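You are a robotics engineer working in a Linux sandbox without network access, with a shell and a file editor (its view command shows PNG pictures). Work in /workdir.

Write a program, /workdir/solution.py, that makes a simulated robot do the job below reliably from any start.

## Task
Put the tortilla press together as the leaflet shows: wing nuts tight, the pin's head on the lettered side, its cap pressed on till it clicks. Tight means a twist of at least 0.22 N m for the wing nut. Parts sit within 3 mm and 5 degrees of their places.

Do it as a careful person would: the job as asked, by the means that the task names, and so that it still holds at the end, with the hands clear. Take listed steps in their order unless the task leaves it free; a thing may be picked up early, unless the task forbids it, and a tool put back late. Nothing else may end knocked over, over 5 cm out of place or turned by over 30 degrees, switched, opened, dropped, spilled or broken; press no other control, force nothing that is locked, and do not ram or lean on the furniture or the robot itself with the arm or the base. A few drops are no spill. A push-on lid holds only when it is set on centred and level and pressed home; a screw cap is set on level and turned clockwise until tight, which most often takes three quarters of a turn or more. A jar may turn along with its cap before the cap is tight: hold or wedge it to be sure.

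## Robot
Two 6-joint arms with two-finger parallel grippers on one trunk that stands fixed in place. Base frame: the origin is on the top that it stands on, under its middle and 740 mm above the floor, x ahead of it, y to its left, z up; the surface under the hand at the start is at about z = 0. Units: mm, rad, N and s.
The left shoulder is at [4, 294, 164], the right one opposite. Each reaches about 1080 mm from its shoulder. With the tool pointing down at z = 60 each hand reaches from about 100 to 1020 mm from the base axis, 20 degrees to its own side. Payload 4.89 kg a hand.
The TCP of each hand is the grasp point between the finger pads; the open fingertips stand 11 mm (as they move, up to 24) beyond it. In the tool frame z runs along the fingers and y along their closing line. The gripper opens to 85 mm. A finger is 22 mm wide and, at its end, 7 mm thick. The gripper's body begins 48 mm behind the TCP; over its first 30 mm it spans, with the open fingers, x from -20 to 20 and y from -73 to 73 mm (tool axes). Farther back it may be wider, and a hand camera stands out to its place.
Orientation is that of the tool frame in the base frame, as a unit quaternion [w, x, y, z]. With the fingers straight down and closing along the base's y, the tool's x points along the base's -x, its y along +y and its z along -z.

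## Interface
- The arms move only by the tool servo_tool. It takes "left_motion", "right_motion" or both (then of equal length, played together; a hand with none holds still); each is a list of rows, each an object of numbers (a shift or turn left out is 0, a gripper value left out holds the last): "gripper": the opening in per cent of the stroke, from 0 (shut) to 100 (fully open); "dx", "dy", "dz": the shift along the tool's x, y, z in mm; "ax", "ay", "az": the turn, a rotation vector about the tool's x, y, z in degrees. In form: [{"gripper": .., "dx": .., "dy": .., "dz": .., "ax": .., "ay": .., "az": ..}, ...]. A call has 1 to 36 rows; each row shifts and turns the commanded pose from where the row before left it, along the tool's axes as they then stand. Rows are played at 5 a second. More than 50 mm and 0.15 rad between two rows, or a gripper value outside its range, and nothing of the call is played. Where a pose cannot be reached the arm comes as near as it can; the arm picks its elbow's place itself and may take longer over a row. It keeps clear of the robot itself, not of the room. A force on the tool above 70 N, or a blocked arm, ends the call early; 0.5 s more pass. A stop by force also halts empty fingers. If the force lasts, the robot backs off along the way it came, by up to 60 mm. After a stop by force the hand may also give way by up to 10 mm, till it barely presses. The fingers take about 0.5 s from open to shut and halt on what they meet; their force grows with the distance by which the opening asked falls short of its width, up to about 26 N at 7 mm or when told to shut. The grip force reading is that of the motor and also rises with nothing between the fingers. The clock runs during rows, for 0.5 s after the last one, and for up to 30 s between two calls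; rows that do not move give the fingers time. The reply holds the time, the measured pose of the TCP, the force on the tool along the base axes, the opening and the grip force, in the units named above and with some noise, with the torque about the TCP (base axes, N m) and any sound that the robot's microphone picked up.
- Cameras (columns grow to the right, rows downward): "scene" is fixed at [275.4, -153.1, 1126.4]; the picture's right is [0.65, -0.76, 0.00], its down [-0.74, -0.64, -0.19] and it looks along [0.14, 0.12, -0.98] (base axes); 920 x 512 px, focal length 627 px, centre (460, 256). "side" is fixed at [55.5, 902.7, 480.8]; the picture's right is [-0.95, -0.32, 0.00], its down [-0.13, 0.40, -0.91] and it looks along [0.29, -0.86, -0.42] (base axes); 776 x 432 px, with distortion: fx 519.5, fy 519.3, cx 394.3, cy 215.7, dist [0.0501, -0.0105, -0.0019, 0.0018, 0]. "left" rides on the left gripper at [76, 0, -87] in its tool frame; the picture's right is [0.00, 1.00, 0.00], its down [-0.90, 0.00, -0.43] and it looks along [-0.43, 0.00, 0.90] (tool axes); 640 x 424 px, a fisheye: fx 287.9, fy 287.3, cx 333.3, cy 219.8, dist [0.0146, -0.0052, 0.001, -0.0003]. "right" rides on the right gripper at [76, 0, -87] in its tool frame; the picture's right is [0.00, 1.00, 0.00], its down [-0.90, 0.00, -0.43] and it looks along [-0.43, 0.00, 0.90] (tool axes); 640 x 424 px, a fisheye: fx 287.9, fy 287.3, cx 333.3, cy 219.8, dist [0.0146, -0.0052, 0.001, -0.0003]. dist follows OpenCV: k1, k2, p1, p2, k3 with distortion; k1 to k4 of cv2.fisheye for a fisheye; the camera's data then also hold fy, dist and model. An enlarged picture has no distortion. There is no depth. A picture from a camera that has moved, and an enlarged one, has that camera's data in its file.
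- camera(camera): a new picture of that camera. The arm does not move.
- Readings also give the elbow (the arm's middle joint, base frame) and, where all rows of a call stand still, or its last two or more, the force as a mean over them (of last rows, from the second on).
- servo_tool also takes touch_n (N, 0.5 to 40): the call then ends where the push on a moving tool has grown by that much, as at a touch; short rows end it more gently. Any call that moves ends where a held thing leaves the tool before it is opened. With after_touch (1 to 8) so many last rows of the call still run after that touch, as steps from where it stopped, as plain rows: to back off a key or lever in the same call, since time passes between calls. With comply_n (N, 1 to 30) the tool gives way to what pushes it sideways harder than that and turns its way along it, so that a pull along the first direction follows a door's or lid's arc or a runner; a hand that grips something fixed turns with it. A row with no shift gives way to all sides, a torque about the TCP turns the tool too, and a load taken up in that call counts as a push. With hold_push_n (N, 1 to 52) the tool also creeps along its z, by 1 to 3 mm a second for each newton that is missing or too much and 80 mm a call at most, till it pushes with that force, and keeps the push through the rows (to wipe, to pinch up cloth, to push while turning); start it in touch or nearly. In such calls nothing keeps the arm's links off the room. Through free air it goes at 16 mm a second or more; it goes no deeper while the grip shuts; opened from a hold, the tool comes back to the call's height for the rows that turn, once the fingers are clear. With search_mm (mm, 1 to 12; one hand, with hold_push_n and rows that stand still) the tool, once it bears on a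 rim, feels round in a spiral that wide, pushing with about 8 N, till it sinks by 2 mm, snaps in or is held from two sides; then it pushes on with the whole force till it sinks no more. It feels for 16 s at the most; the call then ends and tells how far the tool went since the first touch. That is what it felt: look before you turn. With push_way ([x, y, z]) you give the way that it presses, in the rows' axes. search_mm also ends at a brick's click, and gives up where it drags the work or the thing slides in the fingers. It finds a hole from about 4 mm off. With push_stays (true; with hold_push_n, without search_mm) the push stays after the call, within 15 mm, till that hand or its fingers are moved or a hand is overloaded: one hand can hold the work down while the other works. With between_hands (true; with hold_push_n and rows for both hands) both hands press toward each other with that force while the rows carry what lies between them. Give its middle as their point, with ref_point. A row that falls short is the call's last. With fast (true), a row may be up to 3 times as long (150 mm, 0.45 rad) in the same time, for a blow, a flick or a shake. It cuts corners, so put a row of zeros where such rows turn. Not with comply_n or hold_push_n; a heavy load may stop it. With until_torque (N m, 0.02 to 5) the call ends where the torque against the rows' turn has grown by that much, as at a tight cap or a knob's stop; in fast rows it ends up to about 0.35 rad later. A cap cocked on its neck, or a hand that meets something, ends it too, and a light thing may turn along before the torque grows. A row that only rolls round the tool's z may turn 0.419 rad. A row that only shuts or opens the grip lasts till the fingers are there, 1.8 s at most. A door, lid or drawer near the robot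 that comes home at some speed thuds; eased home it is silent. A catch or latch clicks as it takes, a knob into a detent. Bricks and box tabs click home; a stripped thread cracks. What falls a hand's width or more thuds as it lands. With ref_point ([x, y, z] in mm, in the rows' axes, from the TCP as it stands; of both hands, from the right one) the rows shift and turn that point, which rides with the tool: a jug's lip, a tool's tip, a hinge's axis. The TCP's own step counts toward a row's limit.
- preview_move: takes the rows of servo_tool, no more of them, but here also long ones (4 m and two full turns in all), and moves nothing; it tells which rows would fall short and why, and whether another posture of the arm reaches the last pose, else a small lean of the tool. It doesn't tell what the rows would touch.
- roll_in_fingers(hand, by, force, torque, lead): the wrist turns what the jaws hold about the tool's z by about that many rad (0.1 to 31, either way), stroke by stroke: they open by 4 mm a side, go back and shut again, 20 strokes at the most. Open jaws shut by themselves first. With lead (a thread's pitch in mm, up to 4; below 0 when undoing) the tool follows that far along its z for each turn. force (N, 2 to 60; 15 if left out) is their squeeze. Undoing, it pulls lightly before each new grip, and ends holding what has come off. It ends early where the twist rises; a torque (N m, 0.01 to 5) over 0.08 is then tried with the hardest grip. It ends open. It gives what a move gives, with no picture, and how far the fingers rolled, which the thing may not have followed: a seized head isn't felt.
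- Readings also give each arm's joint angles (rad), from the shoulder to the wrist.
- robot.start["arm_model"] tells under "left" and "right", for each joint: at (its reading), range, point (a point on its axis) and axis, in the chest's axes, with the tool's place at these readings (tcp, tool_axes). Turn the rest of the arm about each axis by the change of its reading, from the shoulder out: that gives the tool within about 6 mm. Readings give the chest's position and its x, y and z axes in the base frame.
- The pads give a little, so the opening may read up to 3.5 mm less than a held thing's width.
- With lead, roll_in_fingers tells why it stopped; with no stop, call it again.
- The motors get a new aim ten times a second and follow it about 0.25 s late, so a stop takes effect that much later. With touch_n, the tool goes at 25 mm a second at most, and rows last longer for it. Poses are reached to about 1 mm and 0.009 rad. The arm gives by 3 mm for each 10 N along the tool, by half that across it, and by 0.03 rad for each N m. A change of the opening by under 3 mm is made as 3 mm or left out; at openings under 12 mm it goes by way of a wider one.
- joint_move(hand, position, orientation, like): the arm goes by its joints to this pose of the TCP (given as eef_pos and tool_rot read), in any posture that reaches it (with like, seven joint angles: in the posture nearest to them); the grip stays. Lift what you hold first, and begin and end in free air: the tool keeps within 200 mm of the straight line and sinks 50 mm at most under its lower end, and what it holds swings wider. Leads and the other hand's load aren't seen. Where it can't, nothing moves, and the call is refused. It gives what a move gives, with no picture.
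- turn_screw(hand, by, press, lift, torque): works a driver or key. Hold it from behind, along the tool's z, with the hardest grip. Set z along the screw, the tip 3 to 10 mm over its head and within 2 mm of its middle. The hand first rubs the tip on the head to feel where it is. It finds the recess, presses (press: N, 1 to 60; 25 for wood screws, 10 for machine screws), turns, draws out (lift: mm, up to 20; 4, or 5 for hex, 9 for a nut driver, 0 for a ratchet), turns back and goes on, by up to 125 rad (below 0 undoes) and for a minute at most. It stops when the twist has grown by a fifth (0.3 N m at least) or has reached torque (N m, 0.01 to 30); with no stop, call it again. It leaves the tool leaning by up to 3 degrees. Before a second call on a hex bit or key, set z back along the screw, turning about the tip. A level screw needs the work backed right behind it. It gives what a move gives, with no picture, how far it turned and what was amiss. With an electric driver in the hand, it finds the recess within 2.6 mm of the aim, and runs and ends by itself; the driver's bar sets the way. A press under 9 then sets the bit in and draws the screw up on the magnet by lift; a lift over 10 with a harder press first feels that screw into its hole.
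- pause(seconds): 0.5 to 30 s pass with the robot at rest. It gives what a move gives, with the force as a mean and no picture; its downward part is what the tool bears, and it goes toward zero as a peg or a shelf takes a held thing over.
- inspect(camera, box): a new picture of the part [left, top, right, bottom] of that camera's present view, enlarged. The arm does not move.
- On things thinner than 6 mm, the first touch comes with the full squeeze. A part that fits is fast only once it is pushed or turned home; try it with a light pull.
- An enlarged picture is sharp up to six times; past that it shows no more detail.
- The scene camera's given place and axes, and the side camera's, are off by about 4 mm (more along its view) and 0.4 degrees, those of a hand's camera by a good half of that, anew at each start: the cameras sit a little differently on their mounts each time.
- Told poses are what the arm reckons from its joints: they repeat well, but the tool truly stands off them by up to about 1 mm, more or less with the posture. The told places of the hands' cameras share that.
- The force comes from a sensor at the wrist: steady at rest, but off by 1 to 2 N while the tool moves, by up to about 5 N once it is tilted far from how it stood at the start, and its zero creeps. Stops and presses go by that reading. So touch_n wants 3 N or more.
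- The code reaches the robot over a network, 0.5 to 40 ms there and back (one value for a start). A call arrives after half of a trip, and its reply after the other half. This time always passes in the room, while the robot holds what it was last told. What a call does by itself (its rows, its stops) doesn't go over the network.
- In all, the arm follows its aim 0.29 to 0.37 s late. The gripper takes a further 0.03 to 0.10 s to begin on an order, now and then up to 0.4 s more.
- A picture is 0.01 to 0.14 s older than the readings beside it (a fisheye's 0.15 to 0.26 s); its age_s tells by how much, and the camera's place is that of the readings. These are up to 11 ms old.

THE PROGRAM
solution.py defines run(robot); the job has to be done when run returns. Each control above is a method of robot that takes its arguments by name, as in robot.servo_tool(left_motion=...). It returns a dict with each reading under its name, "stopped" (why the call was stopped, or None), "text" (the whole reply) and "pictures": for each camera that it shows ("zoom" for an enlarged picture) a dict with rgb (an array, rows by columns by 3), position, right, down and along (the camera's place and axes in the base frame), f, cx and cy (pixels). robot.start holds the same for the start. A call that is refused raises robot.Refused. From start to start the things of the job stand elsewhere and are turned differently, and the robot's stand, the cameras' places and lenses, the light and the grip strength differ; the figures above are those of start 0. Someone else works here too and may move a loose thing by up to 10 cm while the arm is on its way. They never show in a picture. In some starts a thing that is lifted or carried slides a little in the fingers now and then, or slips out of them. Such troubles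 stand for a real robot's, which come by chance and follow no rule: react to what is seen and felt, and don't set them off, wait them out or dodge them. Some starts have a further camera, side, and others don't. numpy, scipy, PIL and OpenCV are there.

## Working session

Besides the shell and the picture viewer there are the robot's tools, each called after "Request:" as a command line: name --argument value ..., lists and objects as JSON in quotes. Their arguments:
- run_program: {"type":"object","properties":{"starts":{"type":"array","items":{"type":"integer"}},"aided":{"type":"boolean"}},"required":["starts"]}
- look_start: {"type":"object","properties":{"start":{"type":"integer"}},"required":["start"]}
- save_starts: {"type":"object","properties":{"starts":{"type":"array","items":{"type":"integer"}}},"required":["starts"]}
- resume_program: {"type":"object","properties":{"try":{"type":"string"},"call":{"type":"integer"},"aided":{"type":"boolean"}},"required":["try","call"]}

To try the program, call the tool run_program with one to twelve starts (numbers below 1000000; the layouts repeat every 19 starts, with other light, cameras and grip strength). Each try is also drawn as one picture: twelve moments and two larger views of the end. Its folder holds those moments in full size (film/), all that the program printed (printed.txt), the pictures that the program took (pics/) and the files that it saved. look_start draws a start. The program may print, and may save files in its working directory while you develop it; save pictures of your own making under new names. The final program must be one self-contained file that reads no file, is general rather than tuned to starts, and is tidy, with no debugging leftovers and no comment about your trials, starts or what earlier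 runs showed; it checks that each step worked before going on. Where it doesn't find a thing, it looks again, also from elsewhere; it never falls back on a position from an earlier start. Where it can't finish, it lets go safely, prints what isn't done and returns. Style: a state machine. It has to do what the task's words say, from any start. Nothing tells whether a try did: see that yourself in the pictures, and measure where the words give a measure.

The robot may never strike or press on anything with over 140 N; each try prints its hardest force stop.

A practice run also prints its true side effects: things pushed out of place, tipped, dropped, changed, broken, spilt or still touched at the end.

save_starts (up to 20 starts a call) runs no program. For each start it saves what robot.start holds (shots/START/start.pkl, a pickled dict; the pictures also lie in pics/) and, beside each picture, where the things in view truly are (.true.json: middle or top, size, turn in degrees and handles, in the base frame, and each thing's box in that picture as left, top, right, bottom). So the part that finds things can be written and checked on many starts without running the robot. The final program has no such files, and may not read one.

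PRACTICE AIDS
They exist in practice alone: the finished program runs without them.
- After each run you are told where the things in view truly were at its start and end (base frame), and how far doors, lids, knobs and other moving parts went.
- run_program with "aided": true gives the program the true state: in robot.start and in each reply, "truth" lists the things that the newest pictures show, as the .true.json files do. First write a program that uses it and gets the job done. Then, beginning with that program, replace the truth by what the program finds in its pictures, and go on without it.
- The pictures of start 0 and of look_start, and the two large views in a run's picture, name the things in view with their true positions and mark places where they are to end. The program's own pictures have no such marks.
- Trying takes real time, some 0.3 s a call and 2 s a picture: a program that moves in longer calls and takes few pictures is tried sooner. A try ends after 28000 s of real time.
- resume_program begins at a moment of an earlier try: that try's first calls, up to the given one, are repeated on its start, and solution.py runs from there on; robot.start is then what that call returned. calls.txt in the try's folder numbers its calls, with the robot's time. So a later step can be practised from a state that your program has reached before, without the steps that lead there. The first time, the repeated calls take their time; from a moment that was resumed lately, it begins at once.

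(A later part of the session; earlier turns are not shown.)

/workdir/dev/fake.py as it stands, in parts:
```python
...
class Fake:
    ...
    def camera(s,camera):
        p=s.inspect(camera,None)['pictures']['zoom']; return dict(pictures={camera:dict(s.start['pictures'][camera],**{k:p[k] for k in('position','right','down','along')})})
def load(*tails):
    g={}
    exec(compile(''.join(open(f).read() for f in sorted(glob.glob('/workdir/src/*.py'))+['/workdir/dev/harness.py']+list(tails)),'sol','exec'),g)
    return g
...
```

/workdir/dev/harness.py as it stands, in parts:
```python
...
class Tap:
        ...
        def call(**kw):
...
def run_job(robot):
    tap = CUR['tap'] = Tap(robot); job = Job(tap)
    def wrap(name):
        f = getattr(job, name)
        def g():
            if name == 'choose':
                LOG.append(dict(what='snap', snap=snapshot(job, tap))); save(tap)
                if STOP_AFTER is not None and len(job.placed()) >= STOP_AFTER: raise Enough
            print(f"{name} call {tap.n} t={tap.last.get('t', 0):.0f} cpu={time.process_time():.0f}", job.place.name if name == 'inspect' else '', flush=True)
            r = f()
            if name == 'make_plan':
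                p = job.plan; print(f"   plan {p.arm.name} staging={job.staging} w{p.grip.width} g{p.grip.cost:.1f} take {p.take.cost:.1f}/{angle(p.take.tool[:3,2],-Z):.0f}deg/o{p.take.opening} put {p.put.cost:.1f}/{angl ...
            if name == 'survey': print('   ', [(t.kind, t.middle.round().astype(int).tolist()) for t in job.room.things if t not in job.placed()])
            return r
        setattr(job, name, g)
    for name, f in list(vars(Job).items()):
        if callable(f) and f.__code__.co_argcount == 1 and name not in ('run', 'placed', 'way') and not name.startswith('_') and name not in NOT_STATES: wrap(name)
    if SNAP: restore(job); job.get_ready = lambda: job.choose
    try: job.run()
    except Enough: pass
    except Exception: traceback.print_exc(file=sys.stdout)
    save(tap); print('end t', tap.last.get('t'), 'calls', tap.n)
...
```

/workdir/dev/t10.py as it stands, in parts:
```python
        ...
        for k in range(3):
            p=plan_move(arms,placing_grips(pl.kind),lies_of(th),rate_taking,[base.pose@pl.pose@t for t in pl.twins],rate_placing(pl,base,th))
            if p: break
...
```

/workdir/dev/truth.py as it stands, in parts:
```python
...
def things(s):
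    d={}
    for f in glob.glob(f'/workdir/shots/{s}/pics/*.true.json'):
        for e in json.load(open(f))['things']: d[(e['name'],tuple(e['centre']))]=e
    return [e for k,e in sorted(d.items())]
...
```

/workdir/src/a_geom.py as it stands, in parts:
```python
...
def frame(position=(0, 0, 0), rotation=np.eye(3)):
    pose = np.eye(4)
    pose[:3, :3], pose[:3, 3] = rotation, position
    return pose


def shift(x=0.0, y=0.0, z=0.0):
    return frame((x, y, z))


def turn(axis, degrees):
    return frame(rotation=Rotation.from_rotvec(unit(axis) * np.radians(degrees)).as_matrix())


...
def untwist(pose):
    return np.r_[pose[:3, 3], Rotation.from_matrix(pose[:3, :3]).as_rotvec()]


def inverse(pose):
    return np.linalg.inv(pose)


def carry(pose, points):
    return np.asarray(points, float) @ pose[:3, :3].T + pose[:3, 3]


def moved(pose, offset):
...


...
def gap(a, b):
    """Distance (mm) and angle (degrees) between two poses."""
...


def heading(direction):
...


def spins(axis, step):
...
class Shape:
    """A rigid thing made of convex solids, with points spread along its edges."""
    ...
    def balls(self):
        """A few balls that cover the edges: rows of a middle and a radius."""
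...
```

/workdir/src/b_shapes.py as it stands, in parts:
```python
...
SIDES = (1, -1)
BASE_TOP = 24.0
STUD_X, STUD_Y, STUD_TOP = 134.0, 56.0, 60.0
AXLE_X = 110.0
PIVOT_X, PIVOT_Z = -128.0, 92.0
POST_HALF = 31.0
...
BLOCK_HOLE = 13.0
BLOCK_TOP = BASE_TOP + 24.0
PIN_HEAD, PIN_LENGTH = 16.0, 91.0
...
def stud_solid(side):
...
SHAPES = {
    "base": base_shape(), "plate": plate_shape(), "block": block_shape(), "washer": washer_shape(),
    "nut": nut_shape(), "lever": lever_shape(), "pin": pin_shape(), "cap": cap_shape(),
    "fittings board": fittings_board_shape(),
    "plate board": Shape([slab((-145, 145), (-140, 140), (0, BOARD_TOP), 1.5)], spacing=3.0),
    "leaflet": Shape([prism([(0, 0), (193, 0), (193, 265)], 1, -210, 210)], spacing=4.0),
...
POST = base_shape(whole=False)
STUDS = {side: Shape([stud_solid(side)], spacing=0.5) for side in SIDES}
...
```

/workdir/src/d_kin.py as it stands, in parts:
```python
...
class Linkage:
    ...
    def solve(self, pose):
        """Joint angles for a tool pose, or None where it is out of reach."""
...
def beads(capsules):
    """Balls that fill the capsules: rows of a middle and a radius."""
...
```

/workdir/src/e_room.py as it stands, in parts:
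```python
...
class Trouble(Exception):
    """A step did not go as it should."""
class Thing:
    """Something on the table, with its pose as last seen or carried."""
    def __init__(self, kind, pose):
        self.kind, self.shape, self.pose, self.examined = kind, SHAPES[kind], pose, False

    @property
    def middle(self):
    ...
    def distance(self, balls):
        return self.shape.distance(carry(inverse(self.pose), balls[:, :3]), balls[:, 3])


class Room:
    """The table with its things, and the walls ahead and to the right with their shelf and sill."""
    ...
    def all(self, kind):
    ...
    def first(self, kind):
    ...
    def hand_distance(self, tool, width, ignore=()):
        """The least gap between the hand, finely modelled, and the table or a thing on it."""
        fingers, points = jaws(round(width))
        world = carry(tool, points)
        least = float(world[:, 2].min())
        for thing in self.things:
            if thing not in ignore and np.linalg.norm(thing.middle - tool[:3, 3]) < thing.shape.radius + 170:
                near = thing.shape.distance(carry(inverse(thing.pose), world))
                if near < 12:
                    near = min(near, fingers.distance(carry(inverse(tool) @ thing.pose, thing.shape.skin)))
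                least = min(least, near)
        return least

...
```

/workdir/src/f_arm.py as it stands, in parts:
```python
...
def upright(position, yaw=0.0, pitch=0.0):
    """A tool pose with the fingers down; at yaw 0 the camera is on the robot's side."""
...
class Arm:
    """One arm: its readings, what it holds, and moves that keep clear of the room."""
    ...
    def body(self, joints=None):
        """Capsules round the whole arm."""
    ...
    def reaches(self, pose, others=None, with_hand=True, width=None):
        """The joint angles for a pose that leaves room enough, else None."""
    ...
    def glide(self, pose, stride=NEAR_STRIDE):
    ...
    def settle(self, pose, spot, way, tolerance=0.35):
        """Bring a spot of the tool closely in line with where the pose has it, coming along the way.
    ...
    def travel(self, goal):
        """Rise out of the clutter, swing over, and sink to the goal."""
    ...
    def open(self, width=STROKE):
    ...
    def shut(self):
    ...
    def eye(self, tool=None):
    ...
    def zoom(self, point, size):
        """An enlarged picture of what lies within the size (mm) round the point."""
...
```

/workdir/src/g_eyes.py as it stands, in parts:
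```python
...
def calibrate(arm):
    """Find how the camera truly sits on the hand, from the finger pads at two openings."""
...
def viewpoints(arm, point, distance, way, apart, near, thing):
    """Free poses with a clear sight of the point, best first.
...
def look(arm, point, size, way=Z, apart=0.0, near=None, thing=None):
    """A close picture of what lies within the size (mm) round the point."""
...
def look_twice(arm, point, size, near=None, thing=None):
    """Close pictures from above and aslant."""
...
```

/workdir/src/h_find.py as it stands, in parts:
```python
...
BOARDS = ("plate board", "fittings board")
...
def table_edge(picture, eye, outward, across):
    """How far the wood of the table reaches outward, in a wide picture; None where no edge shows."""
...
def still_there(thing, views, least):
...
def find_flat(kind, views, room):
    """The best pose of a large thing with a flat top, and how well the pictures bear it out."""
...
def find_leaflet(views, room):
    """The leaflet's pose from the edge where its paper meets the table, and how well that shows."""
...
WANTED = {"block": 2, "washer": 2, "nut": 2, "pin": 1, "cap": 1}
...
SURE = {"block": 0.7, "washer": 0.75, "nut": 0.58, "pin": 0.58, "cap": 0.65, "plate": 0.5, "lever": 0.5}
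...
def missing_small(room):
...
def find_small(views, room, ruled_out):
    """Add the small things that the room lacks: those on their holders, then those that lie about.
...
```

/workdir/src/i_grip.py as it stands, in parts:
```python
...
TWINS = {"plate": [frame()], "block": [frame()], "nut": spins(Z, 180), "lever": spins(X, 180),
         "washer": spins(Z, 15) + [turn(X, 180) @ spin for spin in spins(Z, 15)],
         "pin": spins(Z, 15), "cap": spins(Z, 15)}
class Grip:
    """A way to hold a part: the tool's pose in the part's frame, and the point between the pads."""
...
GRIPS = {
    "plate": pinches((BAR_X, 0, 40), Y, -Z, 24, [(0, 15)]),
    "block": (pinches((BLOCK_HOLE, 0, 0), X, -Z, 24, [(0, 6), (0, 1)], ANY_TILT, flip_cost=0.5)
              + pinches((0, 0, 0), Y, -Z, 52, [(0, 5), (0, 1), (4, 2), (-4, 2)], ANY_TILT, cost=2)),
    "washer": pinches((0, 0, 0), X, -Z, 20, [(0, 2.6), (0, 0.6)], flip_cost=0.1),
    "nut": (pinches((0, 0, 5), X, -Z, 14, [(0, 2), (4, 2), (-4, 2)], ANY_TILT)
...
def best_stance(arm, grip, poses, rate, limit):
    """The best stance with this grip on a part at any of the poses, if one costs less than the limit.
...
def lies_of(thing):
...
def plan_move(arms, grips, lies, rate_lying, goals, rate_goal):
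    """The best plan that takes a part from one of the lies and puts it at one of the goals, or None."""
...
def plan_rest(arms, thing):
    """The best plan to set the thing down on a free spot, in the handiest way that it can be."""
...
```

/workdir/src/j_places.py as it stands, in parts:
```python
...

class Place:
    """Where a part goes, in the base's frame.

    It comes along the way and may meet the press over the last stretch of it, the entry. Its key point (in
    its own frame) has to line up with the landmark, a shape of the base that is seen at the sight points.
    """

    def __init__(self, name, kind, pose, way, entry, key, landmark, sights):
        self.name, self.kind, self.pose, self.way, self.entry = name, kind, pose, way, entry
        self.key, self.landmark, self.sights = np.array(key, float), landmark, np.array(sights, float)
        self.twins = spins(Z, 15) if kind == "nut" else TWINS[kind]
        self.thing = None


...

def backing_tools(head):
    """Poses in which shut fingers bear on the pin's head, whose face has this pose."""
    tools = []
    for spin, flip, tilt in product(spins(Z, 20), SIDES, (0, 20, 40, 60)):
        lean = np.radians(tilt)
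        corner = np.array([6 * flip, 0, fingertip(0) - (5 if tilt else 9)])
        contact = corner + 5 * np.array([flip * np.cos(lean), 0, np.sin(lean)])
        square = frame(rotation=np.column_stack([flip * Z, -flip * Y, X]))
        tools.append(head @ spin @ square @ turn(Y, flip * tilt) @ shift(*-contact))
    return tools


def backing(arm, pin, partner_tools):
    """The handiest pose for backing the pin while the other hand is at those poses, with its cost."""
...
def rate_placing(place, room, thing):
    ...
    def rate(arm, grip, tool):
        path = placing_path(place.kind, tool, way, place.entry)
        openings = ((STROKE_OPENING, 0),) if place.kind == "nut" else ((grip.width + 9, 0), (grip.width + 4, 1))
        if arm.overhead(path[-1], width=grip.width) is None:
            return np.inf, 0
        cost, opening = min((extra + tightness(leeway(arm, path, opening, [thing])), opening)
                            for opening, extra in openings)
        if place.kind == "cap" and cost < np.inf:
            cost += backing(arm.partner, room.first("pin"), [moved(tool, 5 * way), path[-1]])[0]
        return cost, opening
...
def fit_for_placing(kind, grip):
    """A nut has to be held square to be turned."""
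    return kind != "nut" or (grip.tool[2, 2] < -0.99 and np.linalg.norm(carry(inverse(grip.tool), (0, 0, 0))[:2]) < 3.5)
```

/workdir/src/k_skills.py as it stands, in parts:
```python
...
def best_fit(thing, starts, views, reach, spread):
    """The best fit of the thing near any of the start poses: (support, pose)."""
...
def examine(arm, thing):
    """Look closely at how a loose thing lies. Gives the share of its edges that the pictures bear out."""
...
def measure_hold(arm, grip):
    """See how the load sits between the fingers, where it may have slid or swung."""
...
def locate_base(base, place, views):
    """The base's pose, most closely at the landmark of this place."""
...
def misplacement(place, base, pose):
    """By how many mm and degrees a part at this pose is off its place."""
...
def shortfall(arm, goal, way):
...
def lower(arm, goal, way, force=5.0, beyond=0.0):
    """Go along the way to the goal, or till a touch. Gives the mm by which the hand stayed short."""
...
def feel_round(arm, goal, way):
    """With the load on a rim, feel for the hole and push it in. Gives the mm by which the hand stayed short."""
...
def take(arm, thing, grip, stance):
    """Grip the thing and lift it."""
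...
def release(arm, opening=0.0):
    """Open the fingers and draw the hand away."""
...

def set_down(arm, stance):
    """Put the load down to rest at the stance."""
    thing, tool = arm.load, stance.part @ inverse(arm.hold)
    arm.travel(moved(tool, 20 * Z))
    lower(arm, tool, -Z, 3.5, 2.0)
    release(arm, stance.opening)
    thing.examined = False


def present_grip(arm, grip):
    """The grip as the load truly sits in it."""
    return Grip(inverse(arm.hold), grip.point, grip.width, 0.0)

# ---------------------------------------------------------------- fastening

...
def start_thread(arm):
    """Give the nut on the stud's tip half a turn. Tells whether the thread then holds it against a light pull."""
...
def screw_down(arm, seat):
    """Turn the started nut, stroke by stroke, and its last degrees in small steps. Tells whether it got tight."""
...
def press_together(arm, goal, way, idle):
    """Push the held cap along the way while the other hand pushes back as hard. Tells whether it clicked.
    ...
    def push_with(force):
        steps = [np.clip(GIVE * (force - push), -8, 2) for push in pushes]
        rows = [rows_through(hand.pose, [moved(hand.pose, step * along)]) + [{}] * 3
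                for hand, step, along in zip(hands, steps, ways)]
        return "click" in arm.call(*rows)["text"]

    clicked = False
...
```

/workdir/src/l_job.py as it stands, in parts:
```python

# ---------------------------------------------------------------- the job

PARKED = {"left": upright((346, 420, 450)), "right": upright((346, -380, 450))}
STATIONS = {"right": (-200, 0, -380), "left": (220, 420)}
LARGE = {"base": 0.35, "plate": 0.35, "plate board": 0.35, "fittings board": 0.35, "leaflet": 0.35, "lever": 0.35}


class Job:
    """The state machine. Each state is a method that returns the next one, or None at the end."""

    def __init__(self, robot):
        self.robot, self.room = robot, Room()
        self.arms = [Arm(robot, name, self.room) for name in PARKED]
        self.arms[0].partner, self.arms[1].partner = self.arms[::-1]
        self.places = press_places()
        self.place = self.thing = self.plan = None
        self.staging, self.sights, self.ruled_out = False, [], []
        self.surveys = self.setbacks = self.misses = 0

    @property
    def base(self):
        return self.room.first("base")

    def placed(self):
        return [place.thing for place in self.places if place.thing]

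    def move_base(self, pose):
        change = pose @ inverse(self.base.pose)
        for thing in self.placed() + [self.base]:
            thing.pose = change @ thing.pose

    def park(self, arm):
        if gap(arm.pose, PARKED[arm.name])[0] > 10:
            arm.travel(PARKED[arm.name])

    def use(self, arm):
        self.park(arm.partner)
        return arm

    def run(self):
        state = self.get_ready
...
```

```bash
cd /workdir && python3 - <<'E'
import re
def sub(path, old, new, n=1):
    s=open(path).read(); assert old in s, (path, old); open(path,'w').write(s.replace(old,new) if n==0 else s.replace(old,new,n))
sub('src/e_room.py','''        self.kind, self.shape, self.pose, self.examined = kind, SHAPES[kind], pose, False
''','''        self.kind, self.shape, self.pose, self.examined = kind, SHAPES[kind], pose, False
        self.berth = 12.0 if kind == "leaflet" else 0.0
''')
sub('src/e_room.py','balls[:, :3]), balls[:, 3])','balls[:, :3]), balls[:, 3] + self.berth / 2)')
sub('src/e_room.py','near = thing.shape.distance(carry(inverse(thing.pose), world))','near = thing.shape.distance(carry(inverse(thing.pose), world), thing.berth)')

s=open('src/j_places.py').read()
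a=s.index('class Place:'); b=s.index('def backing_tools')
s=s[:a]+'''# For each part, in mm along its way in: the stretch over which it may meet the press, how far before that it
# hovers to be lined up, and how far short of its place the hand may stay.
ENTRIES = {"plate": (5, 6, 2.2), "block": (36, 24, 2.2), "washer": (12, 24, 4.5), "nut": (10, 24, 8),
           "lever": (32, 24, 2.2), "pin": (75, 8, 2.2), "cap": (12, 8, 6)}
STROKE_TURN, STROKE_OPENING = 180.0, 46.0


class Place:
    """Where a part goes and the way it comes in, in the base's frame.

    Its key point (in its own frame) has to line up with the landmark, a piece of the base seen at the sight points.
    """

    def __init__(self, name, kind, pose, way, key, landmark, sights):
        self.name, self.kind, self.pose, self.way = name, kind, pose, way
        self.key, self.landmark, self.sights = np.array(key, float), landmark, np.array(sights, float)
        self.entry, self.hover, self.slack = ENTRIES[kind]
        self.twins = spins(Z, 15) if kind == "nut" else TWINS[kind]
        self.thing = None


def press_places():
    """The places in the leaflet's order."""
    tips = {side: (STUD_X, side * STUD_Y, STUD_TOP) for side in SIDES}
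    names = {1: "plain", -1: "lettered"}
    places = [Place("top plate", "plate", shift(AXLE_X, 0, BASE_TOP), -Z, (0, 0, 9),
                    Shape([stud_solid(side) for side in SIDES], spacing=0.5), list(tips.values()))]
    for kind, title, x, z, key in (("block", "bearing block", STUD_X - BLOCK_HOLE, BASE_TOP + 12, (BLOCK_HOLE, 0, -12)),
                                   ("washer", "washer", STUD_X, BLOCK_TOP + 1, (0, 0, 0)),
                                   ("nut", "wing nut", STUD_X, BLOCK_TOP + 2, (0, 0, 0))):
        places += [Place(f"{title} on the {names[side]} side", kind, shift(x, side * STUD_Y, z), -Z, key,
                         STUDS[side], [tips[side]]) for side in SIDES]
    pivot, lying = shift(PIVOT_X, 0, PIVOT_Z), turn(X, -90)
    return places + [
        Place("lever", "lever", pivot, -Z, (0, 0, 0), POST, [(PIVOT_X, 0, 112)]),
        Place("lever pin", "pin", pivot @ lying @ shift(z=-POST_HALF - PIN_HEAD), Y, (0, 0, PIN_LENGTH), POST,
              [(PIVOT_X, -POST_HALF - 7, PIVOT_Z + 5)]),
        Place("pin cap", "cap", pivot @ lying @ shift(z=POST_HALF + 1), -Y, (0, 0, 0), POST,
              [(PIVOT_X, POST_HALF + 7, PIVOT_Z + 5)])]


def placing_path(place, tool, way):
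    """The tool poses that putting a part in its place passes through, the last one first."""
    if place.kind == "washer":
        tool = moved(tool, -3 * way)
    path = [moved(tool, -back * way) for back in (0, place.entry / 2, place.entry + 3, place.entry + place.hover)]
    if place.kind == "nut":
        return [moved(tool, 3 * Z) @ turn(Z, degrees) for degrees in np.linspace(STROKE_TURN + 10, 20, 6)] + path[1:]
    return [moved(tool, 25 * Z)] + path if abs(way[2]) < 0.5 else path


'''+s[b:]
s=s.replace("placing_path(place.kind, tool, way, place.entry)","placing_path(place, tool, way)")
s=s.replace('''    return kind != "nut" or (grip.tool[2, 2] < -0.99 and np.linalg.norm(carry(inverse(grip.tool), (0, 0, 0))[:2]) < 3.5)''',
'''    return kind != "nut" or (grip.tool[2, 2] < -0.99 and np.linalg.norm(inverse(grip.tool)[:2, 3]) < 3.8)''')
open('src/j_places.py','w').write(s)

s=open('src/k_skills.py').read()
a=s.index('def set_down'); b=s.index('# ---------------------------------------------------------------- fastening')
s=s[:a]+'''def set_down(arm, stance):
    """Put the load down where the stance has it, however it now sits in the fingers."""
    thing = arm.load
    tool = moved(stance.tool, carry(stance.part, thing.shape.centre) - carry(stance.tool @ arm.hold, thing.shape.centre))
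    arm.travel(moved(tool, 25 * Z))
    lower(arm, tool, -Z, 3.5, 2.0)
    release(arm, stance.opening)
    thing.examined = False


'''+s[b:]
s=s.replace('''        return "click" in arm.call(*rows)["text"]
''','''        heard = str(arm.call(*rows).get("heard"))
        return "snap" in heard or "click" in heard
''')
open('src/k_skills.py','w').write(s)

open('src/l_job.py','w').write('''

# ---------------------------------------------------------------- the job

PARKED = {"left": upright((346, 420, 450)), "right": upright((346, -380, 450))}
STATIONS = {"right": (-200, 0, -380), "left": (220, 420)}
STATION_SHIFTS = ((0, 0, 0), (50, 75, 0), (-40, -70, -30))
FIXTURES = ("base", "leaflet", *BOARDS)
LARGE = ("base", "plate", *BOARDS, "leaflet", "lever")
LARGE_SUPPORT = 0.35
PLACE_MM, PLACE_DEGREES = 2.8, 4.8
MOST_SETBACKS, MOST_MISSES, MOST_STAGINGS = 6, 3, 5


class Job:
    """The state machine. Each state is a method that returns the next one, or None at the end."""

    def __init__(self, robot):
        self.robot, self.room = robot, Room()
        self.arms = [Arm(robot, name, self.room) for name in PARKED]
        self.arms[0].partner, self.arms[1].partner = self.arms[::-1]
        self.places = press_places()
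        self.place = self.thing = self.plan = self.twin = self.idle = None
        self.sights, self.ruled_out = [], []
        self.ready = self.staging = False
        self.surveys = self.setbacks = self.misses = self.stagings = 0

    def run(self):
        state = self.get_ready
        while state:
            try:
                state = state()
            except (Trouble, self.robot.Refused) as trouble:
                print(f"setback: {trouble}")
                self.setbacks += 1
                state = self.recover if self.setbacks < MOST_SETBACKS + 3 else self.report

    # What the states share

    @property
    def base(self):
        return self.room.first("base")

    @property
    def way(self):
        return self.base.pose[:3, :3] @ self.place.way

    @property
    def placed(self):
        return [place.thing for place in self.places if place.thing]

    def goal(self, back):
        """The tool pose that has the load so far back from its place, along its way in."""
        return moved(self.base.pose @ self.place.pose @ self.twin @ inverse(self.plan.arm.hold), -back * self.way)

    def move_base(self, pose):
        change = pose @ inverse(self.base.pose)
        for thing in self.placed + [self.base]:
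            thing.pose = change @ thing.pose

    def park(self, arm):
        if gap(arm.pose, PARKED[arm.name])[0] > 10:
            arm.travel(PARKED[arm.name])

    def use(self, arm):
        self.park(arm.partner)
        return arm

    def arm_near(self, thing):
        for arm in sorted(self.arms, key=lambda arm: np.linalg.norm(arm.linkage.foot[:2] - thing.middle[:2])):
            if any(True for _ in viewpoints(self.use(arm), thing.middle, 160, Z, 0, arm.joints, thing)):
                return arm
        raise Trouble(f"neither hand has a sight of the {thing.kind}")

    def neighbours(self, thing, distance):
        return [other for other in self.room.things if other.kind in WANTED and other not in (thing, *self.placed)
                and thing.shape.distance(carry(inverse(thing.pose), [other.middle]), other.shape.radius) < distance]

    def take_sights(self, arm, near):
        """Look at the landmark of the place from two sides."""
        self.sights = []
        for point in carry(self.base.pose, self.place.sights):
            if abs(self.way[2]) > 0.5:
                self.sights += look_twice(arm, point, 90, near)
            else:
                self.sights += [look(arm, point, 90, Z - slope * self.way, near=near) for slope in (0.15, 1.0)]
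        self.move_base(locate_base(self.base, self.place, self.sights))

    def goals(self, place):
        return [self.base.pose @ place.pose @ twin for twin in place.twins]

    def suit_hold(self, arm):
        """Where the load has slid in the fingers, choose anew how the hand stands at the place."""
        distance, degrees = gap(self.plan.grip.tool @ arm.hold, frame())
        if distance > 1.5 or degrees > 2.5:
            grip = Grip(inverse(arm.hold), self.plan.grip.point, self.plan.grip.width, 0.0)
            stance = fit_for_placing(self.thing.kind, grip) and best_stance(
                arm, grip, self.goals(self.place), rate_placing(self.place, self.room, self.thing), 60)
            if not stance:
                raise Trouble(f"the {self.thing.kind} has slid too far in the fingers")
            self.plan.grip, self.plan.put = grip, stance
        self.twin = inverse(self.base.pose @ self.place.pose) @ self.plan.put.part

    def sits_right(self, place, thing):
        distance, degrees = misplacement(place, self.base, thing.pose)
        print("verify", place.name, round(distance, 1), round(degrees, 1), untwist(inverse(self.base.pose @ place.pose) @ thing.pose)[:3])
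        return distance < PLACE_MM and degrees < PLACE_DEGREES

    # Finding the things

    def get_ready(self):
        left, right = self.arms
        self.room.things[:] = [Thing("unseen", frame())]
        reach = beads(np.vstack([left.body(), right.body()]))
        self.park(left)
        right.travel(upright((346, STATIONS["right"][0], 450)))
        for arm in self.arms:
            calibrate(arm)
        picture = self.robot.camera(camera="right")["pictures"]["right"]
        # Where the table shows no edge, a wall may stand just beyond the room that the arms took up.
        self.room.right = -(table_edge(picture, right.eye(), -Y, np.arange(200, 660, 8.0)[:, None] * X)
                            or np.max(reach[:, 3] - reach[:, 1]) + 60)
        self.room.front = (table_edge(picture, right.eye(), X, np.arange(-560, -240, 6.0)[:, None] * Y)
                           or np.max(reach[:, 3] + reach[:, 0]) + 30)
        self.ready = True
        return self.survey

    def survey(self):
        room, views = self.room, []
        for arm in self.arms[::-1]:
            self.use(arm).open()
            for y in STATIONS[arm.name]:
                station = moved(upright((346, y, 450)), STATION_SHIFTS[self.surveys % len(STATION_SHIFTS)])
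                arm.travel(station if arm.reaches(station) is not None else upright((346, y, 450)))
                views.append(arm.picture((203, 0, 463, 258)))
        self.surveys += 1
        room.things[:] = [thing for thing in room.things if thing in self.placed or thing.kind in FIXTURES]
        for kind in LARGE:
            known = room.first(kind)
            if known in self.placed or (known and still_there(known, views, LARGE_SUPPORT)):
                continue
            room.things[:] = [thing for thing in room.things if thing is not known]
            share, pose = find_leaflet(views, room) if kind == "leaflet" else find_flat(kind, views, room)
            if known or share > LARGE_SUPPORT:
                room.things.append(known or Thing(kind, pose))
            if known and share > LARGE_SUPPORT:
                if kind == "base":
                    self.move_base(pose)
                known.pose = pose
        find_small(views, room, self.ruled_out)
        if missing_small(room) and self.ruled_out:
            self.ruled_out.clear()
            find_small(views, room, self.ruled_out)
        if self.surveys < len(STATION_SHIFTS) and not all(map(room.first, FIXTURES)):
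            return self.survey
        return self.choose

    # Bringing a part to the press

    def choose(self):
        self.place = next((place for place in self.places if not place.thing), None)
        if self.place is None:
            return self.finish
        loose = [thing for thing in self.room.all(self.place.kind) if thing not in self.placed]
        if not loose or not self.base:
            raise Trouble(f"the {self.place.kind if self.base else 'base'} was not found")
        self.thing = loose[self.setbacks // 2 % len(loose)]
        return self.inspect

    def inspect(self):
        arm = self.arm_near(self.thing)
        arm.open()
        near = self.neighbours(self.thing, 25) if self.thing.kind in WANTED else []
        for other in near:
            if not other.examined:
                examine(arm, other)
        if examine(arm, self.thing) < SURE[self.thing.kind]:
            self.ruled_out.append((self.thing.kind, self.thing.middle))
            raise Trouble(f"a close look does not show the {self.thing.kind}")
        return self.make_plan

    def make_plan(self):
        """Plan the part's way to its place; failing that, to a handier spot, or a neighbour's out of the way."""
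        for arm in self.arms:
            self.park(arm)
        thing, place = self.thing, self.place
        self.plan = plan_move(self.arms, [grip for grip in GRIPS[thing.kind] if fit_for_placing(thing.kind, grip)],
                              lies_of(thing), rate_taking, self.goals(place), rate_placing(place, self.room, thing))
        self.staging = self.plan is None
        if not self.staging:
            return self.sight_place
        self.stagings += 1
        for self.thing in [thing] + self.neighbours(thing, 40) if self.stagings <= MOST_STAGINGS else []:
            self.plan = plan_rest(self.arms, self.thing)
            if self.plan:
                return self.pick
        raise Trouble(f"no way to take the {thing.kind}")

    def sight_place(self):
        arm, before = self.plan.arm, self.base.pose
        arm.open()
        self.take_sights(arm, arm.linkage.solve(self.plan.put.tool))
        self.plan.put.part = self.base.pose @ inverse(before) @ self.plan.put.part
        return self.pick

    def pick(self):
        take(self.plan.arm, self.thing, self.plan.grip, self.plan.take)
        if self.staging:
            return self.stage
        self.misses = 0
        self.suit_hold(self.plan.arm)
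        return self.align

    def stage(self):
        set_down(self.plan.arm, self.plan.put)
        return self.choose

    def align(self):
        arm, place = self.plan.arm, self.place
        arm.travel(self.goal(place.entry + place.hover))
        measure_hold(arm, self.plan.grip)
        self.plan.put.part = self.base.pose @ place.pose @ self.twin
        self.suit_hold(arm)
        if gap(arm.pose, self.goal(place.entry + place.hover))[1] > 6:
            return self.align
        views = [arm.zoom(point, 50) for point in carry(self.base.pose, place.sights)]
        self.move_base(locate_base(self.base, place, self.sights + views))
        return self.back_pin if place.kind == "cap" else self.insert

    def back_pin(self):
        arm = self.plan.arm
        tool = backing(arm.partner, self.room.first("pin"), [self.goal(-5), arm.pose])[1]
        if tool is None:
            raise Trouble("the other hand has no room to back the pin")
        arm.partner.shut()
        arm.partner.travel(moved(tool, 12 * self.way))
        self.idle = arm.partner.force
        if abs(lower(arm.partner, tool, -self.way, 3.5, 8)) > 7:
            raise Trouble("the other hand did not meet the pin's head")
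        return self.insert

    def insert(self):
        arm, place = self.plan.arm, self.place
        arm.settle(self.goal(place.entry + 3), carry(arm.hold, place.key), self.way)
        self.idle = arm.force, self.idle
        short = lower(arm, self.goal(0), self.way, 4 if place.kind in ("washer", "nut", "cap") else 7, 1.5)
        print("short", short)
        if short > place.slack and place.kind not in ("plate", "lever", "cap"):
            short = feel_round(arm, self.goal(0), self.way)
            print("short after search", short)
        if short > place.slack:
            return self.back_out
        return {"nut": self.screw, "cap": self.press}.get(place.kind, self.let_go)

    def back_out(self):
        arm, place = self.plan.arm, self.place
        arm.glide(moved(arm.pose, self.way * shortfall(arm, self.goal(place.entry + place.hover), self.way)), 5)
        if place.kind == "cap":
            arm.partner.glide(moved(arm.partner.pose, 12 * self.way), 4)
        self.misses += 1
        if self.misses >= MOST_MISSES or self.thing.shape.radius > 100:
            raise Trouble(f"the {place.name} does not go in")
        self.take_sights(self.use(arm), arm.joints)
        return self.align

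    def screw(self):
        arm, seat = self.plan.arm, (self.base.pose @ self.place.pose)[:3, 3]
        if not start_thread(arm):
            return self.back_out
        tight = screw_down(arm, seat)
        self.thing.pose = frame(seat) @ turn(Z, heading(arm.pose[:3, 0]))
        release(arm, STROKE_OPENING)
        return self.verify if tight else self.finish

    def press(self):
        arm = self.plan.arm
        if not press_together(arm, self.goal(0), self.way, self.idle):
            return self.back_out
        arm.partner.glide(moved(arm.partner.pose, 12 * self.way), 4)
        return self.let_go

    def let_go(self):
        release(self.plan.arm, self.plan.put.opening)
        self.thing.pose = self.base.pose @ self.place.pose @ self.twin
        return self.verify

    def verify(self):
        arm, place, thing = self.use(self.plan.arm), self.place, self.thing
        arm.open()
        self.take_sights(arm, arm.joints)
        starts = [thing.pose @ turn(Z, yaw) for yaw in ((0, 15, 30, -15) if place.kind == "nut" else (0,))]
        share, thing.pose = best_fit(thing, starts, self.sights, (3, 3, 2), (3, 3, 1, 1, 1, 5))
        print("   share", round(share, 2))
        if share < SURE[thing.kind] - 0.1 or not self.sits_right(place, thing):
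            if examine(arm, thing) < SURE[thing.kind]:
                raise Trouble(f"the {place.name} is not at its place")
            if not self.sits_right(place, thing):
                if place.kind in ("nut", "pin", "cap"):
                    return self.finish
                self.setbacks += 1
                return self.make_plan if self.setbacks < MOST_SETBACKS else self.finish
        place.thing = thing
        self.setbacks = self.stagings = 0
        return self.choose

    # Ending a step that went wrong, and the job

    def recover(self):
        """Put back what a hand holds, and draw both hands away."""
        for arm in self.arms:
            if arm.load:
                set_down(arm, self.plan.take)
            elif arm.reaches(arm.pose) is None:
                release(arm)
        if self.setbacks >= MOST_SETBACKS:
            return self.finish
        return self.survey if self.ready else self.get_ready

    def finish(self):
        self.setbacks = max(self.setbacks, MOST_SETBACKS)
        for arm in self.arms:
            self.park(arm)
        return self.report

    def report(self):
        for place in self.places:
            if not place.thing:
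                print(f"not done: the {place.name}")
        return None


def run(robot):
    Job(robot).run()
''')
s=open('dev/harness.py').read()
s=s.replace("job.placed()","job.placed").replace("name not in ('run', 'placed', 'way')","name not in ('run',)")
open('dev/harness.py','w').write(s)
s=open('dev/t10.py').read()
s=s.replace("placing_grips(pl.kind)","[g for g in GRIPS[pl.kind] if fit_for_placing(pl.kind,g)]").replace("rate_placing(pl,base,th)","rate_placing(pl,room,th)")
open('dev/t10.py','w').write(s)
E
python3 - <<'E'
import pickle
D=pickle.load(open('/workdir/runs/016_start0/log.pkl','rb'))
print([(k,v) for c in D['calls'] if c[0]==523 for k,v in c[3].items() if 'heard' in k])
E
cat dev/par.sh; cd dev; time ./par.sh t10.py
```

```text
[('heard', 'snap')]
#!/bin/bash
export OMP_NUM_THREADS=1 OPENBLAS_NUM_THREADS=1; cd /workdir/dev
python3 $1 ${2:-0,1,2,3,4,5,6,7,8} > /tmp/a.txt 2>&1 &  python3 $1 ${3:-9,10,11,12,13,14,15,16,18} > /tmp/b.txt 2>&1; wait; cat /tmp/a.txt /tmp/b.txt
0 |pl l|bl r|bl r|wa r|wa r|STAGE0@[195.   0.] l w14 g1 t1.8/1 p1.2/0|nu r|nu r|le l w22 g6 t3.2/31 p1.5/30|pi l|ca r w20 g0 t4.6/59 p4.7/30 14
1 |pl l|bl r|bl r|wa r|wa r|nu r|nu r|le l|pi l|ca r 17
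2 |pl l|bl r|bl r|wa r|wa r|STAGE0@[ 495. -375.] r w14 g2 t2.6/21 p2.4/30|nu r|nu r|le l|pi r|ca r w20 g2 t2.8/45 p4.0/45 17
3 |pl l|bl r|bl r|wa r|wa r|nu r w36 g2 t7.0/1 p0.7/0|STAGE0@[ 495. -325.] r w36 g2 t1.7/15 p0.8/15|nu r|le l w22 g2 t4.8/45 p2.9/45|pi r|ca r 13
4 |pl l|bl l|bl l|wa r|wa r|STAGE0@[ 495. -400.] r w36 g2 t1.6/14 p0.8/15|nu r|nu r|le l w22 g6 t3.0/31 p1.3/30|pi l|ca r w20 g1 t3.7/45 p5.5/45 19
5 |pl l|bl r|bl r|wa r|wa r|STAGE0@[170.  25.] l w14 g2 t2.1/8 p1.7/15|nu r|nu r|le l w22 g7 t2.2/16 p1.0/15|pi l|ca r 20
6 |pl l|bl r|bl r|wa r|wa r|nu r|nu r|le l|pi l w22 g2 t4.3/15 p2.3/0|ca r 10
7 |pl l|bl l|STAGE90@[195.   0.] r w52 g6 t1.2/15 p0.8/15|STAGE0@[470. 350.] l w52 g4 t2.0/45 p2.5/45|bl l|wa r|wa l|STAGE0@[ 520. -400.] r w14 g1 t2.0/38 p2.2/15|nu r|STAGE0@[195.   0.] r w14 g1 t2.1/15 p1.5/15|nu l|le l|pi l|ca r 21
8 |pl l|bl r|bl r|wa r|wa r|STAGE0@[ 495. -375.] r w36 g2 t1.8/15 p0.8/15|nu r|STAGE0@[ 495. -375.] r w36 g2 t1.8/16 p0.8/15|nu r|le r|pi r w22 g3 t9.8/30 p2.2/0|ca r w20 g0 t4.9/60 p4.2/30 29
9 |pl l|bl r|STAGE15@[ 495. -475.] r w52 g4 t1.3/30 p2.8/45|bl r|wa r|wa r|STAGE114@[ 490. -317.] r w36 g9 t3.9/6 p3.7/6|STAGE20@[ 492. -398.] r w36 g7 t3.6/54 p1.9/40|nu r|nu r|le l w22 g5 t2.7/33 p2.0/30|STAGE96@[ 518. -514.] r w22 g2 t2.8/15 p0.9/20|pi r|ca r 36
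10 |pl l|STAGE90@[170.   0.] r w52 g6 t1.6/5 p0.7/0|STAGE0@[470. 350.] l w52 g3 t3.3/60 p1.4/30|bl l|bl r|wa r|wa r|nu r|nu r|le l w22 g6 t3.9/30 p1.4/30|pi l|ca l w20 g2 t2.8/46 p4.7/45 22
11 |pl l|bl r|bl r|wa r|wa r|STAGE0@[ 470. -225.] r w36 g2 t1.8/15 p0.8/15|nu r|nu l|le l|pi l|ca r 10
12 |pl l|bl r|bl r|wa r|wa r|nu r|STAGE0@[ 495. -350.] r w36 g2 t1.8/15 p0.8/15|nu r|le l w22 g7 t3.2/30 p1.6/30|pi l w22 g2 t4.1/15 p2.7/0|ca r 12
13 |pl l|bl r|bl r|wa r|wa r|nu r|nu r|le l|pi l|ca r w20 g0 t4.9/59 p4.7/30 18
14 |pl l|bl r|bl r|wa r|wa r|nu r|nu r|le l w22 g6 t4.8/34 p1.4/30|pi l|ca l 16
15 |pl l|STAGE0@[ 495. -300.] r w52 g3 t3.4/33 p1.3/30|bl r|bl r|wa r|wa r|nu r|STAGE0@[ 470. -275.] r w36 g2 t2.6/30 p1.3/30|nu r|le l w22 g8 t4.5/45 p2.4/45|pi l|ca l 16
16 |pl l|bl r|STAGE90@[ 545. -375.] r w52 g8 t2.5/30 p1.4/30|STAGE0@[ 470. -400.] r w52 g4 t2.1/45 p2.4/45|bl r|wa r|wa r|STAGE0@[ 470. -225.] r w14 g1 t2.3/16 p1.5/15|nu r|nu r|le l|pi l|ca r 14
18 |pl l|bl r|bl l|wa r|wa r|nu l|nu r|le l|pi l|ca r w20 g0 t4.4/60 p4.8/30 10
real	2m42.511s
user	5m17.535s
sys	0m0.183s
```

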